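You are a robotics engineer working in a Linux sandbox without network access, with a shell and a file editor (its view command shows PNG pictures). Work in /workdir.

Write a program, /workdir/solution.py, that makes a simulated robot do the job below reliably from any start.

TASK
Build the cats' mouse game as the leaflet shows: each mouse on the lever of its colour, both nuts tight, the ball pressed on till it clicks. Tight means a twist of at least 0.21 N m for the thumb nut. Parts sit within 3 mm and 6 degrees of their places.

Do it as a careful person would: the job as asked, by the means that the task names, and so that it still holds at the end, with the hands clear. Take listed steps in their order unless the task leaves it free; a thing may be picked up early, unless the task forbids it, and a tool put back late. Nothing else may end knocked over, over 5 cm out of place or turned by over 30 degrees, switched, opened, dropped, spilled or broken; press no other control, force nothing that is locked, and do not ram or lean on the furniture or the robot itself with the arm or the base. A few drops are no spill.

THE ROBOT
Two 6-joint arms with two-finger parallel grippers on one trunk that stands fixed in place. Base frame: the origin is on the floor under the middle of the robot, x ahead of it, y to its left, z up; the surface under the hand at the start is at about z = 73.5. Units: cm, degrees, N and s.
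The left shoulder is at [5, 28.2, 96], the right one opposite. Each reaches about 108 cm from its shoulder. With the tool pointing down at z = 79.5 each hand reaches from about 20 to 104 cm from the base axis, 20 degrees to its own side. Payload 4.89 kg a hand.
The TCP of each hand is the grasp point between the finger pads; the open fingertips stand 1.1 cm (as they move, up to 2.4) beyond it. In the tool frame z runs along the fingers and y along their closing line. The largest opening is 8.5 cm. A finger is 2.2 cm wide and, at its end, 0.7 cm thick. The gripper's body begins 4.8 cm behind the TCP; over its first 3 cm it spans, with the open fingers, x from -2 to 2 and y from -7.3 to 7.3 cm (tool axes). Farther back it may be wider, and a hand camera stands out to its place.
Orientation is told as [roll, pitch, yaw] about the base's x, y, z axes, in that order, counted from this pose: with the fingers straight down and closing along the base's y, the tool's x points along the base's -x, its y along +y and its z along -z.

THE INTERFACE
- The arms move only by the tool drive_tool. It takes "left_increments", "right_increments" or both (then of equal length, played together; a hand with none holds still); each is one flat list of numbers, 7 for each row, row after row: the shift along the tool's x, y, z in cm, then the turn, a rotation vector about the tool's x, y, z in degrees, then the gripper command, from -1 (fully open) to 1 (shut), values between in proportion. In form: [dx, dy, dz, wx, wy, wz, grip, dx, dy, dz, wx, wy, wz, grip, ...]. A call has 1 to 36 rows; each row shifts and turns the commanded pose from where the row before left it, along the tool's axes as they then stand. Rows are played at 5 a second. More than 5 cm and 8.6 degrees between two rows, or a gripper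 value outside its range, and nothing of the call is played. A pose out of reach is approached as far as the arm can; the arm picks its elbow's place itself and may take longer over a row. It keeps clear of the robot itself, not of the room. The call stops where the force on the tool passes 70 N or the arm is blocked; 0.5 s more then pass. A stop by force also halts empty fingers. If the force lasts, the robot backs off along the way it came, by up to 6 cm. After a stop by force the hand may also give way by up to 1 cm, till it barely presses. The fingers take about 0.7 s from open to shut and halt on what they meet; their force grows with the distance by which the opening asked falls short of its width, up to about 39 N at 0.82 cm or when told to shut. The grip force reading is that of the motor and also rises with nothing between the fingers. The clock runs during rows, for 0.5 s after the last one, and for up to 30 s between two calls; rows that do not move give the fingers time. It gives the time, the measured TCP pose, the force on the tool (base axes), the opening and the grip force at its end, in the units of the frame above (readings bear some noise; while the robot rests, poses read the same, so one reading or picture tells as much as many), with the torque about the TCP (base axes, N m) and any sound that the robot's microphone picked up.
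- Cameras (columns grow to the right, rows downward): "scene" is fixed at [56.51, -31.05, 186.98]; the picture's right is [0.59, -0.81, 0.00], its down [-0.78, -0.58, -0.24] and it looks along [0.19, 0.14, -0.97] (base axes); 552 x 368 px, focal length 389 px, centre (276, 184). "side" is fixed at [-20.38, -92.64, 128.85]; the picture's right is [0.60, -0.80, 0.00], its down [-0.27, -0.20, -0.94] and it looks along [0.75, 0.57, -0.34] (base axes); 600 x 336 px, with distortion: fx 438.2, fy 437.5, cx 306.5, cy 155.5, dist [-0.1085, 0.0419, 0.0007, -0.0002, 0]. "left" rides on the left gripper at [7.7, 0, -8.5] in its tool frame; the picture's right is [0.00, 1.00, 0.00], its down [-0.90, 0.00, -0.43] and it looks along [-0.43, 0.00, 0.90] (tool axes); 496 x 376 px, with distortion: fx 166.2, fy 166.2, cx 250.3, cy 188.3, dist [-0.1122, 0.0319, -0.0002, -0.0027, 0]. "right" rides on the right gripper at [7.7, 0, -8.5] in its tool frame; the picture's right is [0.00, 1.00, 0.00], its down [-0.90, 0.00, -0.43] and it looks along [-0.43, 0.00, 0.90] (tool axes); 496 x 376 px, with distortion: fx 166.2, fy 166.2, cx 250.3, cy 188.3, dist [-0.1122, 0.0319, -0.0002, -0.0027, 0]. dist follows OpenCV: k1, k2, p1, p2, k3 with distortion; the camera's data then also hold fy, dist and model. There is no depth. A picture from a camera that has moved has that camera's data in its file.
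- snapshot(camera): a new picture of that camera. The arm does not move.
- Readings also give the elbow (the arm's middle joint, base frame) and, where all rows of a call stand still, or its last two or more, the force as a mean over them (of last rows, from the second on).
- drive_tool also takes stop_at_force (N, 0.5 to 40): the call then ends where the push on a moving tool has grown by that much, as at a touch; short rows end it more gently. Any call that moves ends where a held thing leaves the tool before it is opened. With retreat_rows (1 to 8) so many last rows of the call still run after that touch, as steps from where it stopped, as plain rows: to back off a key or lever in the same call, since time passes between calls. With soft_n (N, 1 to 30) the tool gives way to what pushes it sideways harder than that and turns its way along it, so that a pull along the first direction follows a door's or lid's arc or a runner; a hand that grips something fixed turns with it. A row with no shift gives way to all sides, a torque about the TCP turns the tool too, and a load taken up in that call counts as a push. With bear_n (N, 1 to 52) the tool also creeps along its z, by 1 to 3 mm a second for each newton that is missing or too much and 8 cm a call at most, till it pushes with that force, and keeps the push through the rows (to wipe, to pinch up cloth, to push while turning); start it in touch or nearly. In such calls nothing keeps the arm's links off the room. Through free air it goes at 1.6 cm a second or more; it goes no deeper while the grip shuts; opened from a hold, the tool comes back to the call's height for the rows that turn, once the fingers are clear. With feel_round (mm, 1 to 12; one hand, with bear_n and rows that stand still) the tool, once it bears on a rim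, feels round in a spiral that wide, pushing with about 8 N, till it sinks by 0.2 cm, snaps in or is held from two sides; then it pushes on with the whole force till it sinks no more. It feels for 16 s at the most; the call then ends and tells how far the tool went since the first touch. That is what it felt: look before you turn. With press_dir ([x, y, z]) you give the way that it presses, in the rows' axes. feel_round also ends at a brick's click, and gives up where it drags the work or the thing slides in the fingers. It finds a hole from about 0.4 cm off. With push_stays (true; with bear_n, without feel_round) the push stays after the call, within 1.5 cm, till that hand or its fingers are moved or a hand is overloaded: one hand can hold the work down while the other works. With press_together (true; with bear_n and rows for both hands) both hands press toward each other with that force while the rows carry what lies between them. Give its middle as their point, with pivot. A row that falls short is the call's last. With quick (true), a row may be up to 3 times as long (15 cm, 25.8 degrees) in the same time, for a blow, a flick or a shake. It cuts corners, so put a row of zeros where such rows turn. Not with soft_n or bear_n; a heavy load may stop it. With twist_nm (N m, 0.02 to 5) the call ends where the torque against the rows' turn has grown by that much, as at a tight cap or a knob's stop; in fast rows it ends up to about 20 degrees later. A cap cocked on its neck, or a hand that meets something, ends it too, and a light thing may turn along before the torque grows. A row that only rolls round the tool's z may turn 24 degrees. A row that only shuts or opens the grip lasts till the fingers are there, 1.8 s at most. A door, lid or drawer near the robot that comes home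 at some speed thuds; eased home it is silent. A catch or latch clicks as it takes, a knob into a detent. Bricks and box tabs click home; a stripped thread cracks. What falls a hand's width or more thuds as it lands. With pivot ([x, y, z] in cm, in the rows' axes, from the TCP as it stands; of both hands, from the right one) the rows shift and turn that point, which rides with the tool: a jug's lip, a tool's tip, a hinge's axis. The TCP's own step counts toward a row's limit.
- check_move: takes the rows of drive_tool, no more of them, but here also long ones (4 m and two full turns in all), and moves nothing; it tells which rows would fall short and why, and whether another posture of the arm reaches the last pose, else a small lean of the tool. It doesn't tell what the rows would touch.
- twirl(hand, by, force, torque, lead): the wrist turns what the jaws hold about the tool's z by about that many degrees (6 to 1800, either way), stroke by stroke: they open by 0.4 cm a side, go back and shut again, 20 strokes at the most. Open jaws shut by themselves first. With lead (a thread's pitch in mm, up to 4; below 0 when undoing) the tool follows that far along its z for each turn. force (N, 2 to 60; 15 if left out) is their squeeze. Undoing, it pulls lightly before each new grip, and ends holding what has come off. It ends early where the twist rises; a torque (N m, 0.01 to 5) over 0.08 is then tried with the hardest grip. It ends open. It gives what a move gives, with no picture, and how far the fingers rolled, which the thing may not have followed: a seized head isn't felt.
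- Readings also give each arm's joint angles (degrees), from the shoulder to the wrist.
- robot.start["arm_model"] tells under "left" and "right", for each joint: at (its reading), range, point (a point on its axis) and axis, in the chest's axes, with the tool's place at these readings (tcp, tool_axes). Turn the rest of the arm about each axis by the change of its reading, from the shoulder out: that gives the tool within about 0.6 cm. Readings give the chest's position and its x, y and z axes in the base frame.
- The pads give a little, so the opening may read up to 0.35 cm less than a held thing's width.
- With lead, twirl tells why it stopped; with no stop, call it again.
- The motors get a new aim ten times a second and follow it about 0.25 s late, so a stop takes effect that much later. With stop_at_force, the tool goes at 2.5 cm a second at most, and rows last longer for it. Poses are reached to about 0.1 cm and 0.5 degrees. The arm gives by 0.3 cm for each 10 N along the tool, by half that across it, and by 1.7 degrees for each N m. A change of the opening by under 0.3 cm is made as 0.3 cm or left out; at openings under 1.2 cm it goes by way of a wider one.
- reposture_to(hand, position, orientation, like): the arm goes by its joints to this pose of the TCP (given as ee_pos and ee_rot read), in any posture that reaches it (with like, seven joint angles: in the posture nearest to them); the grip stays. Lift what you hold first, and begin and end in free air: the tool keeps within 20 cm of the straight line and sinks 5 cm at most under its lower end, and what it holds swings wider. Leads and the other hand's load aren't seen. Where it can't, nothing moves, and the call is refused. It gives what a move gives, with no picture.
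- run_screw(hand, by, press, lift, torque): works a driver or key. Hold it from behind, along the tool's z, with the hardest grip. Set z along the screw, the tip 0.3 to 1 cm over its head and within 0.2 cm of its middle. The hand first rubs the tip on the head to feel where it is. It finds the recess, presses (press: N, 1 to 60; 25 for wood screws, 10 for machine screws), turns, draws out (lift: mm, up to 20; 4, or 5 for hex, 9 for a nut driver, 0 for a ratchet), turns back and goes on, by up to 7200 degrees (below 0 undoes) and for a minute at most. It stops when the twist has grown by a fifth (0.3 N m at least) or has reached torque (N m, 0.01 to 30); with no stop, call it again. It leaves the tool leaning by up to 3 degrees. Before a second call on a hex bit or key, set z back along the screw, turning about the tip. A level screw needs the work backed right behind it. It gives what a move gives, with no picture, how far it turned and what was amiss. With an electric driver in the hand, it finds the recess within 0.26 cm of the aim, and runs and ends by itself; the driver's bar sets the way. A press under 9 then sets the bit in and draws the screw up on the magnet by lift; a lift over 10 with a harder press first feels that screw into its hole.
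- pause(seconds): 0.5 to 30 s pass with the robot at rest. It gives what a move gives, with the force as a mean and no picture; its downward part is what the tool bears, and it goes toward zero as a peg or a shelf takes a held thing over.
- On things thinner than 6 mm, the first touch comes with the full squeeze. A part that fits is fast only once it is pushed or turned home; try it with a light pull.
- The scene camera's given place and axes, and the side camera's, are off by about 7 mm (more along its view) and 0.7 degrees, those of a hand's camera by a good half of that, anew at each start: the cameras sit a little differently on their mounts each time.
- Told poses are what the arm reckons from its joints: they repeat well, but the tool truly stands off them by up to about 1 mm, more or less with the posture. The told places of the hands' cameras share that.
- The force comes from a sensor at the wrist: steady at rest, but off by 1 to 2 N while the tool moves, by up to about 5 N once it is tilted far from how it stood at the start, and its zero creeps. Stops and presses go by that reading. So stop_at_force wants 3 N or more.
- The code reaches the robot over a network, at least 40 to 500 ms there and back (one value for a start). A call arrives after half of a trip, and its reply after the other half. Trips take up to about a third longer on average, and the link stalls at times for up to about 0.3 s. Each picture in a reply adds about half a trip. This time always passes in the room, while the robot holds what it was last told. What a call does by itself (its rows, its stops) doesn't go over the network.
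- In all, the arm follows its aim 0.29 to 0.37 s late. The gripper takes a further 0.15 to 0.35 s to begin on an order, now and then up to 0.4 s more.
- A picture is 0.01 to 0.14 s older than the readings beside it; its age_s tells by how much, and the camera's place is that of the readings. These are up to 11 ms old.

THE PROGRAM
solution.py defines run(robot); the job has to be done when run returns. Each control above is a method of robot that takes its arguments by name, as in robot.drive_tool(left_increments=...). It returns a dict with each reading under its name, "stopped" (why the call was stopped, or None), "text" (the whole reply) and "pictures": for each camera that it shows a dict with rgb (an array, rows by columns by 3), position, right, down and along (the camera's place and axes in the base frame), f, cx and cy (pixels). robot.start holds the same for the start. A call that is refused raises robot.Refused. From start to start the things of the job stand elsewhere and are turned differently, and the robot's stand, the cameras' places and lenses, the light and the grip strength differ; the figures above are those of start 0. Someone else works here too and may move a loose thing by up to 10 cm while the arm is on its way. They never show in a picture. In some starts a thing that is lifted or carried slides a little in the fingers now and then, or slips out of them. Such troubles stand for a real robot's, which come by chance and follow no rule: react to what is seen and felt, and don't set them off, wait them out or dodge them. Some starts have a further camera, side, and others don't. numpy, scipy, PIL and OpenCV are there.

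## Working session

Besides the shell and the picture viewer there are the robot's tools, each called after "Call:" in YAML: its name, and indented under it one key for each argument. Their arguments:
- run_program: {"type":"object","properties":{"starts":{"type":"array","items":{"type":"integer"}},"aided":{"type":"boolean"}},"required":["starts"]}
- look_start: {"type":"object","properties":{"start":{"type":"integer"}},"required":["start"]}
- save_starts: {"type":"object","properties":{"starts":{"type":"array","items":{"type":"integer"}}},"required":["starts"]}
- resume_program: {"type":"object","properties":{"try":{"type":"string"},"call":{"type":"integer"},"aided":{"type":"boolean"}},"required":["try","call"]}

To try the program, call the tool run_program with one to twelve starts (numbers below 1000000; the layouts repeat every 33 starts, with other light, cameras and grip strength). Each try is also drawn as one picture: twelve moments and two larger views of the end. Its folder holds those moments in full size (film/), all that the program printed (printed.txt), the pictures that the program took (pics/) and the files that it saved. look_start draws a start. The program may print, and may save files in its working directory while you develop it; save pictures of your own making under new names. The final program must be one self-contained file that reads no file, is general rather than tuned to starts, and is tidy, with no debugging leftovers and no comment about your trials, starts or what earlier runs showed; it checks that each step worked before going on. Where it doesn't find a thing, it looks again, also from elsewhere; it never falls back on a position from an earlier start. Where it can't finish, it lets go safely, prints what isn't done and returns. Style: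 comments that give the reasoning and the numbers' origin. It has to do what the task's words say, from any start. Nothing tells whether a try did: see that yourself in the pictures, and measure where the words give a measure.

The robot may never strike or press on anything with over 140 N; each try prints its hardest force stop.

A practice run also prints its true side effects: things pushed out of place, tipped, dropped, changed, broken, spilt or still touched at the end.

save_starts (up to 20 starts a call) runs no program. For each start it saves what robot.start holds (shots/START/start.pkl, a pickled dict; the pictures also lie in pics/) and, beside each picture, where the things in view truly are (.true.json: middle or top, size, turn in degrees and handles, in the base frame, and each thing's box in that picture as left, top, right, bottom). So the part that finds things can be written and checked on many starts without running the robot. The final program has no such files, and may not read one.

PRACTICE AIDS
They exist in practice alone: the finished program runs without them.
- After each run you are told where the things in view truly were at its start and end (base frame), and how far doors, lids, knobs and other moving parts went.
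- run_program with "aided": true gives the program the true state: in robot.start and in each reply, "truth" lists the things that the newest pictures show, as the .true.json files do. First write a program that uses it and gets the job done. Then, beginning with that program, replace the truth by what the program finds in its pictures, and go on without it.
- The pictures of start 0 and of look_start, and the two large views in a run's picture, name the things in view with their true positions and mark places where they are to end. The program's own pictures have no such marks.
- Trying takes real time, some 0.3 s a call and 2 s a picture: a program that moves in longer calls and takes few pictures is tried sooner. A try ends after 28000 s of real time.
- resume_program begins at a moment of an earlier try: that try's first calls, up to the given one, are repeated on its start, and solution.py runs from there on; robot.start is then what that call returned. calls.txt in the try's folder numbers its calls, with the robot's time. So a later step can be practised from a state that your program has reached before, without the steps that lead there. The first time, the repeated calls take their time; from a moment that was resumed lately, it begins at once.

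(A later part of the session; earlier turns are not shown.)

```bash
cd /workdir; cat src/10_geometry.py src/20_parts.py src/30_vision.py
```

```text
from collections import namedtuple
from contextlib import suppress
from functools import lru_cache, partial
from itertools import product, takewhile

import cv2
import numpy as np
from scipy.ndimage import gaussian_filter1d
from scipy.spatial import ConvexHull
from scipy.spatial.transform import Rotation

# ----------------------------------------------------------------------------------------------
# Geometry. Lengths are cm, angles degrees, poses 4 x 4 matrices in the robot's base frame.
# ----------------------------------------------------------------------------------------------

X, Y, Z = np.eye(3)


def unit(v):
    v = np.asarray(v, float)
    return v / (np.linalg.norm(v, axis=-1, keepdims=True) + 1e-12)


def turn(axis, degrees):
    return Rotation.from_rotvec(unit(axis) * np.radians(degrees)).as_matrix()


def pose(at=(0, 0, 0), rot=None):
    T = np.eye(4)
    T[:3, 3] = at
    if rot is not None:
        T[:3, :3] = rot
    return T


def inv(T):
    return pose(-T[:3, :3].T @ T[:3, 3], T[:3, :3].T)


def apply(T, points):
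    return np.asarray(points, float) @ T[:3, :3].T + T[:3, 3]


def shifted(T, by):
    return pose(T[:3, 3] + by, T[:3, :3])


def rotvec(R):
    return Rotation.from_matrix(R).as_rotvec(degrees=True)


def turned(T, vector, about):
    """T after a turn (rotation vector in base axes) about a point."""
    R = Rotation.from_rotvec(vector, degrees=True).as_matrix()
    return pose(about + R @ (T[:3, 3] - about), R @ T[:3, :3])


def apart(A, B):
    """Distance and angle between two poses."""
    return np.linalg.norm(A[:3, 3] - B[:3, 3]), np.linalg.norm(rotvec(A[:3, :3].T @ B[:3, :3]))


def between(A, B, share):
    rot = Rotation.from_rotvec(rotvec(A[:3, :3].T @ B[:3, :3]) * share, degrees=True)
    return pose(A[:3, 3] + share * (B[:3, 3] - A[:3, 3]), A[:3, :3] @ rot.as_matrix())


def angle(a, b):
    return np.degrees(np.arccos(np.clip(unit(a) @ unit(b), -1, 1)))


def heading(T):
    return np.degrees(np.arctan2(T[1, 0], T[0, 0]))


def wrap(degrees, period=360):
    return (degrees + period / 2) % period - period / 2


def swing(a, b):
    """The shortest turn that takes direction a to b."""
    axis = np.cross(a, b)
    return turn(axis if np.linalg.norm(axis) > 1e-9 else np.cross(a, (0.6, 0.8, 0.1)), angle(a, b))


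def ring(count):
    a = (np.arange(count) + 0.5) * 2 * np.pi / count
    return np.c_[np.cos(a), np.sin(a), np.zeros(count)]


def spaced(low, high, step):
    count = max(1, int(round((high - low) / step + 1e-3)))
    return low + (np.arange(count) + 0.5) * (high - low) / count


class Shape:
    """A rigid body made of convex solids, with the points that a picture of it is matched by.

    edges: rows of point, tangent, normals of the two faces that meet there, weight, own colour?
    skin:  rows of point, normal, weight, own colour?; on round faces, where outlines may fall
    """

    STEP = 0.25

    def __init__(self):
        self.edges, self.skin = np.zeros((0, 14)), np.zeros((0, 8))
        self.solids, self.corners, self.holes, self.cloud = [], [], [], np.zeros((0, 3))

    def _edge(self, points, tangents, first, second, weight, own):
        n = len(points)
        columns = [np.broadcast_to(c, (n, 3)) for c in (points, tangents, first, second)]
        self.edges = np.r_[self.edges, np.c_[(*columns, np.full(n, weight), np.full(n, own))]]

    def solid(self, corners):
        """A convex solid that hides and obstructs, given by its corners."""
        corners = np.asarray(corners, float)
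        planes = np.unique(np.round(ConvexHull(corners).equations, 5) + 0.0, axis=0)
        middle = (corners.max(0) + corners.min(0)) / 2
        self.corners.append(corners)
        self.solids.append((planes, middle, np.linalg.norm(corners - middle, axis=1).max()))
        return self

    def box(self, x, y, z, weight=1.0, own=True, foot=1.0):
        """foot weighs the lower edges, which may lie in a contact shadow or be no edges at all."""
        span, axes = np.array([x, y, z], float), np.eye(3)
        for k in range(3):
            a, b = (k + 1) % 3, (k + 2) % 3
            along = spaced(*span[k], self.STEP)[:, None] * axes[k]
            for i in (0, 1):
                for j in (0, 1):
                    low = (a == 2 and i == 0) or (b == 2 and j == 0)
                    self._edge(along + span[a, i] * axes[a] + span[b, j] * axes[b], axes[k],
                               (2 * i - 1) * axes[a], (2 * j - 1) * axes[b],
                               weight * (foot if low else 1), own)
        ticks = [np.linspace(*s, int(np.ceil((s[1] - s[0]) / 0.6)) + 1) for s in span]
        grid = np.stack(np.meshgrid(*ticks), -1).reshape(-1, 3)
        self.cloud = np.r_[self.cloud, grid[np.isclose(grid[..., None], span).any((1, 2))]]
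        return self.solid([(i, j, k) for i in x for j in y for k in z])

    def lathe(self, profile, place=np.eye(4), weight=1.0, own=True, foot=1.0):
        """A convex body of revolution about the z of place; profile: (radius, z) from below."""
        profile = np.array(profile, float)
        R, around = place[:3, :3], ring(64)
        outline = np.r_[[[0, profile[0, 1]]], profile, [[0, profile[-1, 1]]]]
        normals = unit(np.diff(outline, axis=0)[:, ::-1] * (1, -1))
        for k, (r, z) in enumerate(profile):
            if r > 0.15 and normals[k] @ normals[k + 1] < 0.8:
                out = ring(int(round(2 * np.pi * r / self.STEP)))
                faces = [(n[0] * out + n[1] * Z) @ R.T for n in normals[k:k + 2]]
                self._edge(apply(place, r * out + z * Z), np.cross(Z, out) @ R.T, *faces,
                           weight * (foot if k == 0 else 1), own)
        for a, b, n in zip(profile, profile[1:], normals[1:]):
            length = np.linalg.norm(b - a)
            for s in spaced(0, 1, self.STEP / length):
                r, z = a + s * (b - a)
                rows = np.c_[apply(place, r * around + z * Z), (n[0] * around + n[1] * Z) @ R.T,
                             np.full(64, weight), np.full(64, own)]
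                self.skin = np.r_[self.skin, rows]
        for a, b in zip(outline, outline[1:]):
            for s in np.linspace(0, 1, int(np.linalg.norm(b - a) / 0.6) + 2)[1:]:
                r, z = a + s * (b - a)
                self.cloud = np.r_[self.cloud, apply(place, r * ring(int(r * 9) + 5) + z * Z)]
        return self.solid(apply(place, np.vstack([r * ring(12) + z * Z for r, z in profile])))

    def join(self, other, T):
        """Adds another shape at pose T."""
        R, edges, skin = T[:3, :3], other.edges, other.skin
        self.edges = np.r_[self.edges, np.c_[apply(T, edges[:, :3]), *(
            edges[:, k:k + 3] @ R.T for k in (3, 6, 9)), edges[:, 12:]]]
        self.skin = np.r_[self.skin, np.c_[apply(T, skin[:, :3]), skin[:, 3:6] @ R.T, skin[:, 6:]]]
        for corners in other.corners:
            self.solid(apply(T, corners))
        return self

    def hole(self, at, radius, side=1, weight=1.0):
        """The rim of an upright hole in a face that looks up (side 1) or down (-1)."""
        out = ring(int(round(2 * np.pi * radius / self.STEP * 1.5)))
        self._edge(at + radius * out, np.cross(Z, out), side * Z, side * Z, weight, False)
        self.holes.append((np.array(at, float), radius, side))
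        return self
# ----------------------------------------------------------------------------------------------
# The hand and the parts, as measured in close-up pictures. Edges are bevelled, so the sizes that
# match the pictures are some 0.04 cm under the round figures.
# ----------------------------------------------------------------------------------------------


def finger_reach(opening):
    """How far the fingertips stand beyond the TCP: they swing on links, out as they close.
    Measured by touching the table at these openings."""
    return np.interp(opening, (0, 0.9, 2.1, 3.4, 5.1, 6.85, 7.7, 8.5),
                     (2.36, 2.38, 2.35, 2.26, 2.02, 1.64, 1.38, 1.06))


def gripper(opening):
    return _gripper(round(float(opening), 1))


@lru_cache(maxsize=None)
def _gripper(opening):
    """The hand in the tool frame. Its first two solids are the fingers."""
    half, tip = opening / 2, finger_reach(opening)
    hand = Shape()
    # Felt out at an edge: 0.6 behind its end a finger is 1.25 thick.
    finger = [(half, tip), (half + 0.72, tip), (half + 1.27, tip - 0.5), (half + 1.3, tip - 3.8),
              (half, tip - 3.8)]
    links = [(half + 0.2, tip - 3.8), (half + 1.3, tip - 3.5), (half + 3.0, tip - 4.2),
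             (7.0, np.interp(opening, (0, 8.5), (-6.2, -8.8))), (4, -9), (0.6, -9), (0.6, -5.5)]
    for section, width in (finger, 1.1), (links, 1.95):
        for s in (-1, 1):
            hand.solid([(x, s * y, z) for x in (-width, width) for y, z in section])
    hand.solid([(x, y, z) for x in (-2, 2) for y in (-3.3, 3.3) for z in (-4.8, -9)])  # palm
    return hand


# What lies behind the camera's view: the gripper's body, its plug box, the camera on its stalk.
HAND_BACK = Shape().solid(np.vstack([3.9 * ring(10) + z * Z for z in (-8.7, -20)]))
HAND_BACK.solid([(x, y, z) for x in (-5.7, -3) for y in (-1.3, 1.3) for z in (-8, -12)])
HAND_BACK.solid([(x, y, z) for y in (-1.6, 1.6) for x, z in [
    (6.6, -8.6), (9.3, -7.9), (10.3, -10.7), (7.6, -11.6), (3.5, -12.3), (3.5, -11)]])

# Places on the base: x points away from the paws, y from the post to the red lever, and the
# origin is under the middle of the plate.
PLATE = 1.4  # its thickness
MIDDLE = 4.5  # y of the middle of the four lanes
LANES = {"red": 12.0, "yellow": 7.0, "green": 2.0, "blue": -3.0}  # the leaflet's order
AXLE_X, STUD_X, WALL_X = -3.0, 4.5, 8.6
ENDS = (MIDDLE + 11.3, MIDDLE - 11.3)  # y of the keeper's pegs and of the studs
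POST = (-2.0, -14.0)


def base_shape():
    base = Shape().box((-9.95, 9.95), (-18, 18), (0, PLATE - 0.2), foot=0.3)  # well rounded
    bearings = [(-1.37, 1.37), (3.63, 6.37), (-6.37, -3.63), (8.64, 12.47), (-12.47, -8.64)]
    for span in np.add(bearings, MIDDLE):
        for cheek in (-1.2, -0.43), (0.43, 1.2):
            base.box(np.add(cheek, AXLE_X), span, (PLATE, 4.53), foot=0)
    for y, out in zip(ENDS, (1, -1)):
        base.lathe([(0.36, 4.5), (0.36, 6.05)], pose((AXLE_X, y, 0)), foot=0)
        base.lathe([(0.36, PLATE), (0.36, 9.12)], pose((STUD_X, y, 0)), foot=0)
        for x in (-1.8, 1.8):
            base.lathe([(0.22, PLATE), (0.22, 2.1)], pose((STUD_X + x, y, 0)), foot=0)
        base.box((7.72, 9.46), sorted((y + 1.3 * out, y + 1.8 * out)), (PLATE, 2.1), foot=0)
    base.box((5.4, 6.6), (MIDDLE - 9.5, MIDDLE + 9.5), (PLATE, 2.73), foot=0)  # the levers' rest
    base.box((7.15, 7.72), (MIDDLE - 9.5, MIDDLE + 9.5), (PLATE, 2.1), foot=0)
    base.box((9.46, 10.0), (MIDDLE - 13.1, MIDDLE + 13.1), (PLATE, 2.1), foot=0)
    base.lathe([(0.8, PLATE), (0.8, 17.3)], pose((*POST, 0)), foot=0)
    return base.lathe([(0.41, 17.3), (0.41, 18.65)], pose((*POST, 0)), foot=0)


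def lever_shape():
    """The paw is at -x, the mouse's peg at +x."""
    lever = Shape().box((-8.05, 8.22), (-1, 1), (0, 1.03), foot=0.3)
    lever.lathe([(1.57, 1.03), (1.57, 1.53)], pose((-6.68, 0, 0)))
    lever.lathe([(0.36, 1.03), (0.36, 2.55)], pose((6.2, 0, 0)), own=False, foot=0)
    return lever.lathe([(0.27, -2.05), (0.27, 2.05)], pose((-1.3, 0, 0.6), turn(X, 90)), own=False)


def slab(x, y, z, holes=()):
    """A box with its origin in the middle and through holes given as (x, y, radius)."""
    shape = Shape().box((-x / 2, x / 2), (-y / 2, y / 2), (-z / 2, z / 2), foot=0.3)
    for hx, hy, radius in holes:
        for side in (1, -1):
            shape.hole((hx, hy, side * z / 2), radius, side)
    return shape


def drum_shape():
    rim = [(2.57, 1.6), (2.54, 1.8), (2.42, 1.94), (2.2, 2.0)]  # the last turn of its rope
    drum = Shape().lathe([(r, -z) for r, z in rim[::-1]] + rim)
    return drum.hole((0, 0, 2), 0.84).hole((0, 0, -2), 0.84, -1)


def nut_shape():
    """The origin is the middle of the disc, which stands on a hub."""
    nut = Shape().lathe([(1.35, -0.48), (1.35, 0.48)]).lathe([(0.76, -1.0), (0.76, -0.48)], foot=0.5)
    return nut.hole((0, 0, 0.48), 0.37).hole((0, 0, -1.0), 0.37, -1)


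# Points on a mouse's ears and eyes. It looks along -x, at the paw of its lever.
EARS = np.array([(0.5, side * y, z) for side in (1, -1)
                 for y, z in ((1.05, 3.65), (1.1, 3.4), (1.3, 3.5), (1.3, 3.2))])
EYES = np.array([(-0.88, side * 0.41, 3.59) for side in (1, -1)])


def mouse_shape():
    mouse = Shape().lathe([(1.34, 0), (1.33, 2.0), (1.25, 2.6), (1.1, 3.2), (0.86, 3.7), (0.6, 4.1),
                           (0.24, 4.52)], foot=0.3).hole((0, 0, 0), 0.45, -1)
    nose = Shape().lathe([(0.21, 4.46), (0.21, 4.6), (0.14, 4.71), (0.04, 4.76)], own=False, foot=0)
    return mouse.join(nose, np.eye(4))


def ball_shape(weight=1.0):
    """The origin is the ball's centre; the collar points to -z. weight is that of the sphere."""
    a = np.radians(np.linspace(-42, 90, 13))
    ball = Shape().lathe(1.99 * np.c_[np.cos(a), np.sin(a)], weight=weight, foot=0)
    return ball.lathe([(1.32, -2.84), (1.32, -1.4)], own=False).hole((0, 0, -2.84), 0.45, -1)


class Kind:
    """What all parts of one sort share.

    same:  the turns that leave it looking and fitting as before
    rests: the ways it can lie on a flat top, the way it is built in first: its turn, and the
           height at which its outline is sharpest from above
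    falls: the same for the ways in which it lies only after a fall
    grips: point and direction of each line along which the fingers may close, and the width there
    depths: how far past that line the fingertips may go
    sides: how far beside that line the middle of the pads may be
    soft:  whether the grip squashes it
    """

    def __init__(self, shape, same, rests, grips, depths, falls=(), sides=(0,), round_=False,
                 soft=False):
        self.shape, self.grips, self.depths, self.sides = shape, grips, depths, sides
        self.round, self.soft = round_, soft
        self.middle = (shape.cloud.min(0) + shape.cloud.max(0)) / 2
        self.size = np.linalg.norm(shape.cloud, axis=1).max()
        self.long = self.size > 5
        self.thinnest = min(*np.ptp(shape.cloud, axis=0), *(width for *_, width in grips))
        self.same = np.array([pose(rot=R) for R in same])
        self.rests, self.falls = ([(pose((0, 0, -(shape.cloud @ R[2]).min()), R), level)
                                   for R, level in ways] for ways in (rests, falls))

    def yaws(self, rest, step):
        """The turns on the floor, a step apart, that differ for a part that rests so."""
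        twins = (rest @ self.same @ inv(rest))[:, 2, 2] > 0.999
        return np.arange(0, 360 / twins.sum() - 1, step)


LEVEL = np.eye(3)
HALF_TURNS = [LEVEL, turn(X, 180), turn(Y, 180), turn(Z, 180)]
SPINS = [turn(Z, a) for a in range(0, 360, 15)]
FLIPS_AND_SPINS = SPINS + [R @ turn(X, 180) for R in SPINS]

THIN = (-0.2, 0, 0.15, 0.3, 0.4)  # a flat part leaves the fingertips little room over the table
< truncated lines 336-359 >
...(0, 5, -5, 10, -10)),
                                 *(((1.5, y, 0), Z, 1.2) for y in (0, 5, -5))], THIN,
                [(turn(Y, 90), 5.6)]),
    # Hub up, a nut lies so low that a leaning hand gets it only with the corners of the pads.
    # It may also lean on its rim and its hub.
    "nut": Kind(nut_shape(), SPINS,
                [(LEVEL, 1.4), (turn(Y, 90), 1.5), (turn(Y, 180), 1.0), (turn(Y, 41), 1.5)],
                [((0, 0, 0), Y, 2.8)], (0.05, 0.2, 0.45, 0.7), sides=(0, 0.75, -0.75), round_=True),
    "drum": Kind(drum_shape(), FLIPS_AND_SPINS, [(LEVEL, 4.0), (turn(Y, 90), 3.0)],
                 [((0, 0, 0), Y, 5.2)], (0.4, 0.8, 1.2), round_=True),
    # Lying, the ball leans on its collar's rim: 2.84 cos 75 + 1.32 sin 75 is its radius.
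    "ball": Kind(ball_shape(), SPINS, [(LEVEL, 3.0), (turn(Y, 75), 2.2)], [((0, 0, 0), Y, 4.0)],
                 (0.5, 0.8, 1.1, 1.4), round_=True, soft=True),
}

# Colours as ln(red / green), ln(green / blue) and ln(brightness), less those of the wood around.
COLOURS = {
    "red": (0.55, -0.14, -0.3), "yellow": (0.03, 0.39, 0.1), "green": (-0.55, 0.18, -0.28),
    "blue": (-0.38, -0.58, -0.25), "teal": (-0.68, -0.23, -0.3), "beige": (-0.01, 0.09, 0.06),
    "white": (-0.12, -0.16, 0.45), "brown": (0.12, 0.0, -0.56), "cheese": (-0.01, 0.37, 0.19),
    "brass": (0.12, 0.46, -0.42), "pink": (0.25, -0.3, 0.1), "beech": (0.04, 0.04, 0.07),
    "ear": (0.12, -0.28, 0.2),
}


# ----------------------------------------------------------------------------------------------
# Vision: shapes are laid on the edges in the hand cameras' pictures.
# ----------------------------------------------------------------------------------------------

# The camera in the tool frame, as the task gives it.
MOUNT = pose((7.7, 0, -8.5), turn(Y, -25.48) @ turn(Z, 90))


class Camera:
    """A hand's camera. places are its told places in the tool frame. It truly sits about 4 mm and
    0.4 degrees off the told mount; error holds that."""

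    def __init__(self):
        self.error, self.places, self.woods = np.zeros(6), [], []

    @property
    def offset(self):
        return pose(self.error[:3], Rotation.from_rotvec(self.error[3:], True).as_matrix())


class View:
    """One picture of a hand camera, with the tool's pose and opening at that time."""

    def __init__(self, picture, camera, opening):
        self.camera, self.opening = camera, opening
        axes = np.array([picture["right"], picture["down"], picture["along"]], float).T
        told = pose(picture["position"], Rotation.from_matrix(axes).as_matrix())
        # The camera's told pose is less noisy than the tool's, so the tool's is taken from it.
        self.mount = pose(np.median(camera.places, axis=0), MOUNT[:3, :3])
        self.tool = told @ inv(self.mount)
        self.error = np.zeros(6)  # the arm's own error at this pose
        self.focal = np.array([picture["f"], picture.get("fy", picture["f"])])
        self.centre = np.array([picture["cx"], picture["cy"]])
        self.dist = np.array(picture.get("dist", np.zeros(5)), float)
        self.rgb = np.asarray(picture["rgb"])
        self.size = np.array(self.rgb.shape[1::-1])
        # Brightness and two colour differences. Colour counts for more: shadows have none.
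        mix = np.array([[0.33, 0.33, 0.33], [1.1, -1.1, 0], [0.4, 0.4, -0.8]], np.float32)
        self.tones = cv2.transform(self.rgb.astype(np.float32), mix)
        self.clear = np.ones(self.rgb.shape[:2], np.float32)  # where the hand is not in the way
        for corners in gripper(opening).corners:
            hull = cv2.convexHull(self.pixels(apply(inv(self.mount), corners)).astype(np.int32))
            cv2.fillConvexPoly(self.clear, hull, 0)
        self.clear = cv2.erode(self.clear, np.ones((9, 9)), borderValue=0)
        # Most of the work area is bare wood: it tells the exposure and the camera's colour cast.
        logs = cv2.transform(np.log(self.rgb.astype(np.float32) + 8),
                             np.array([[1, -1, 0], [0, 1, -1], [1 / 3] * 3], np.float32))
        spots = self.project(np.mgrid[66:101, -55:56, 74:75].reshape(3, -1).T)
        spots = spots[sample(self.clear, spots) > 0.5]
        if len(spots) > 100 or not camera.woods:
            camera.woods.append(np.median(sample(logs, spots), axis=0))
        wood = camera.woods[-1]
        self.colours = logs - np.r_[np.median(camera.woods, axis=0)[:2], wood[2]].astype(np.float32)

    @property
    def true_tool(self):
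        return shifted(turned(self.tool, self.error[3:], self.tool[:3, 3]), self.error[:3])

    @property
    def eye(self):
        return self.true_tool @ self.mount @ self.camera.offset

    def pixels(self, local):
        """Pixels of points given in the camera's frame."""
        k1, k2, p1, p2, k3 = self.dist
        flat = np.clip(local[..., :2] / np.maximum(local[..., 2:], 0.5), -3, 3)
        x, y = flat[..., 0], flat[..., 1]
        r2 = x * x + y * y
        gain = 1 + r2 * (k1 + r2 * (k2 + r2 * k3))
        bent = np.stack([x * gain + 2 * p1 * x * y + p2 * (r2 + 2 * x * x),
                         y * gain + p1 * (r2 + 2 * y * y) + 2 * p2 * x * y], -1)
        return bent * self.focal + self.centre

    def project(self, points):
        return self.pixels(apply(inv(self.eye), points))

    def rays(self, pixels):
        K = np.array([[self.focal[0], 0, self.centre[0]], [0, self.focal[1], self.centre[1]],
                      [0, 0, 1]])
        flat = cv2.undistortPointsIter(np.reshape(pixels, (-1, 1, 2)).astype(float), K, self.dist,
                                       None, None, (3, 30, 1e-6)).reshape(-1, 2)
        return unit(np.c_[flat, np.ones(len(flat))]) @ self.eye[:3, :3].T

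    def inside(self, pixels, margin=4):
        return np.all((pixels > margin) & (pixels < self.size - 1 - margin), axis=-1)


def sample(image, pixels):
    flat = np.asarray(pixels, np.float32).reshape(-1, 2)
    rows = np.pad(flat, ((0, -len(flat) % 256), (0, 0))).reshape(-1, 256, 2)
    if not len(rows):
        return np.zeros(pixels.shape[:-1] + image.shape[2:], np.float32)
    values = cv2.remap(image, rows, None, cv2.INTER_LINEAR, borderMode=cv2.BORDER_REPLICATE)
    return values.reshape(-1, *image.shape[2:])[:len(flat)].reshape(
        pixels.shape[:-1] + image.shape[2:])


def hidden(points, eye, shape, T, grow):
    """Which points the shape at pose T, grown by so much, hides from the eye."""
    points, eye = apply(inv(T), points), apply(inv(T), eye)
    sight = eye - points
    length = np.maximum(np.sum(sight * sight, 1), 1e-9)
    result = np.zeros(len(points), bool)
    for planes, middle, radius in shape.solids:
        nearest = np.clip(np.sum((middle - points) * sight, 1) / length, 0, 1)
        miss = points + nearest[:, None] * sight - middle
        k = np.flatnonzero((np.sum(miss * miss, 1) < (radius + max(grow, 0)) ** 2) & ~result)
        if len(k):
            height = points[k] @ planes[:, :3].T + planes[:, 3] - grow
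            rate = sight[k] @ planes[:, :3].T + 1e-12
            cut = -height / rate
            enter = np.maximum(np.where(rate < 0, cut, 0).max(1), 0)
            result[k] = enter < np.minimum(np.where(rate > 0, cut, 1).min(1), 1)
    return result


class Body:
    """A shape at a pose: in the base frame, or in the tool frame while `held`.

    slack is how far off the pose may be: along x, y, z (cm), then about them (degrees).
    """

    def __init__(self, shape, T, slack=(1, 1, 1, 10, 10, 10), held=False, part=None):
        self.shape, self.T, self.slack, self.held = shape, T, np.array(slack, float), held
        self.part = part  # the part that this is a trial of
        self.support, self.seen, self.doubt = 0.0, 0, self.slack

    def pose_in(self, view):
        return view.true_tool @ self.T if self.held else self.T


def outline(body, view, others):
    """The body's edge points that the view can see: rows of point and tangent (in the body's
    frame), weight, and 1 or -1 where the body's colour ends on the tangent's one or other side."""
    T = body.pose_in(view)
    eye = view.eye[:3, 3]
    own_eye = apply(inv(T), eye)
    edges, skin = body.shape.edges, body.shape.skin
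    sight = unit(own_eye - edges[:, :3])
    first, second = np.sum(edges[:, 6:9] * sight, 1), np.sum(edges[:, 9:12] * sight, 1)
    outward = np.sign(np.sum(np.cross(edges[:, 3:6], sight) * (edges[:, 6:9] + edges[:, 9:12]), 1))
    rim = np.minimum(first, second) < 0
    rows = np.c_[edges[:, :6], edges[:, 12], outward * rim * edges[:, 13]]
    # A face seen almost edge on merges with its neighbour, so its inner edge is left out.
    rows = rows[(np.maximum(first, second) > 0.02) & (rim | (np.minimum(first, second) > 0.12))
                & (edges[:, 12] > 0) & (np.abs(np.sum(edges[:, 3:6] * sight, 1)) < 0.96)]
    sight = unit(own_eye - skin[:, :3])
    grazing = (np.abs(np.sum(skin[:, 3:6] * sight, 1)) < 0.05) & (skin[:, 6] > 0)
    skin, sight = skin[grazing], sight[grazing]
    rows = np.r_[rows, np.c_[skin[:, :3], unit(np.cross(sight, skin[:, 3:6])), skin[:, 6:8]]]
    points = apply(T, rows[:, :3])
    local = apply(inv(view.eye), points)
    keep = view.inside(view.pixels(local)) & (local[:, 2] > 2)
    rows, points = rows[keep], points[keep]
    covers = [(body.shape, T, -0.04), (gripper(view.opening), view.true_tool, 0.1)]
    covers += [(o.shape, o.pose_in(view), 0.05) for o in others if o is not body]
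    for cover in covers:
        keep = ~hidden(points, eye, *cover)
        rows, points = rows[keep], points[keep]
    return rows


class Trace:
    """The edges that one view shows along the normals of one body's outline."""

    def __init__(self, body, view, rows, reach):
        self.body, self.view, self.rows = body, view, rows
        T = body.pose_in(view)
        points, tangents = apply(T, rows[:, :3]), rows[:, 3:6] @ T[:3, :3].T
        self.pixels = view.project(points)
        along = (view.project(points + 0.01 * tangents) - self.pixels) * 100
        # Points closer together than two pixels tell the same thing twice.
        self.weight = rows[:, 6] * np.minimum(np.linalg.norm(along, axis=1) * Shape.STEP / 2, 1)
        along = unit(along)
        self.normal = np.c_[-along[:, 1], along[:, 0]]
        offsets = np.arange(-reach - 1, reach + 1.01, 0.5)
        line = self.pixels[:, None] + offsets[:, None] * self.normal[:, None]
        profile = sum(sample(view.tones, line + s * along[:, None]) for s in (-1.2, 0, 1.2)) / 3
        slope = np.linalg.norm(profile[:, 3:] - profile[:, :-3], axis=2) / 1.5
        left, mid, right = slope[:, :-2], slope[:, 1:-1], slope[:, 2:]
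        peaks = np.where((mid > left) & (mid >= right), mid, 0)
        best = np.argsort(-peaks, axis=1)[:, :4]
        left, mid, right, peak = (np.take_along_axis(a, best, 1) for a in (left, mid, right, peaks))
        fine = 0.5 * (left - right) / np.minimum(left - 2 * mid + right, -1e-6)
        self.offsets = offsets[best] + 1.25 + 0.5 * np.clip(fine, -1, 1)
        # Grain alone gives slopes of 1 to 2 levels a pixel. Of two edges the stronger is likelier.
        self.strength = peak ** 4 / (peak ** 4 + 2.5 ** 4) * np.sqrt(peak / (peak[:, :1] + 1e-6))

    def residuals(self, blur):
        """How far each point is from its edge (px), its weight, and the derivative by the point."""
        points = apply(self.body.pose_in(self.view), self.rows[:, :3])
        moved = self.view.project(points[:, None] + np.r_[np.zeros((1, 3)), np.eye(3) * 1e-3])
        across = np.sum((moved - self.pixels[:, None]) * self.normal[:, None], 2)
        gaps = self.offsets - across[:, :1]
        likely = self.strength * np.exp(-0.5 * (gaps / blur) ** 2)
        total = likely.sum(1) + 1e-12
        self.match = likely.max(1)
        return (np.sum(likely * gaps, 1) / total, self.weight * total / (total + 0.15), points,
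                (across[:, 1:] - across[:, :1]) * 1e3)


# How far a told pose may be off from picture to picture, and a camera from its told mount.
ARM_SLACK = np.array([0.03, 0.03, 0.03, 0.06, 0.06, 0.06])
MOUNT_SLACK = np.array([0.35, 0.35, 0.7, 0.4, 0.4, 0.4])


def fit(bodies, views, others=(), blurs=(3, 1.5, 0.8), cameras=()):
    """Lays the bodies on the views' edges by robust least squares, from coarse to fine.

    `others` only hide things. The views' errors are fitted along, and those of `cameras`.
    Leaves in each body the share of its outline that met an edge and the doubt that remains.
    """
    unknowns = [*bodies, *views, *cameras]
    column = {id(u): np.arange(6) + 6 * k for k, u in enumerate(unknowns)}
    slack = np.concatenate([b.slack for b in bodies] + [ARM_SLACK] * len(views)
                           + [MOUNT_SLACK] * len(cameras))
    gone = np.concatenate([np.zeros(6 * len(bodies))] + [u.error for u in (*views, *cameras)])
    scene = [*bodies, *(o for o in others if not any(o is b for b in bodies))]

    def motion(points, slope, about, axes=np.eye(3)):
        return np.c_[slope @ axes, np.radians(np.cross(points - about, slope)) @ axes]

    for blur in blurs:
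        traces = [Trace(b, v, outline(b, v, scene), np.ceil(2 * blur + 1))
                  for b in bodies for v in views]
        traces = [t for t in traces if len(t.rows) > 3]
        for _ in range(4):
            normal, pull = np.diag(slack ** -2.0), -gone / slack ** 2
            for trace in traces:
                body, view = trace.body, trace.view
                gap, weight, points, slope = trace.residuals(blur)
                frame = view.true_tool[:3, :3] if body.held else np.eye(3)
                blocks = {id(body): motion(points, slope, body.pose_in(view)[:3, 3], frame)}
                if not body.held:
                    blocks[id(view)] = -motion(points, slope, view.true_tool[:3, 3])
                if id(view.camera) in column:
                    blocks[id(view.camera)] = -motion(points, slope, view.eye[:3, 3],
                                                      view.eye[:3, :3])
                k = np.concatenate([column[key] for key in blocks])
                J = np.hstack(list(blocks.values()))
                weighted = J.T * weight / max(blur, 0.8) ** 2
                normal[np.ix_(k, k)] += weighted @ J
                pull[k] += weighted @ gap
            step = np.linalg.solve(normal, pull)
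            gone += step
            for body in bodies:
                s = step[column[id(body)]]
                body.T = shifted(turned(body.T, s[3:], body.T[:3, 3]), s[:3])
            for thing in (*views, *cameras):
                thing.error = gone[column[id(thing)]]
    doubt = np.sqrt(np.diag(np.linalg.inv(normal)))
    for body in bodies:
        own = [t for t in traces if t.body is body]
        body.seen = sum(t.weight.sum() for t in own)
        body.support = sum(t.weight @ t.match for t in own) / max(body.seen, 1e-6)
        body.doubt = doubt[column[id(body)]]
    return traces
```

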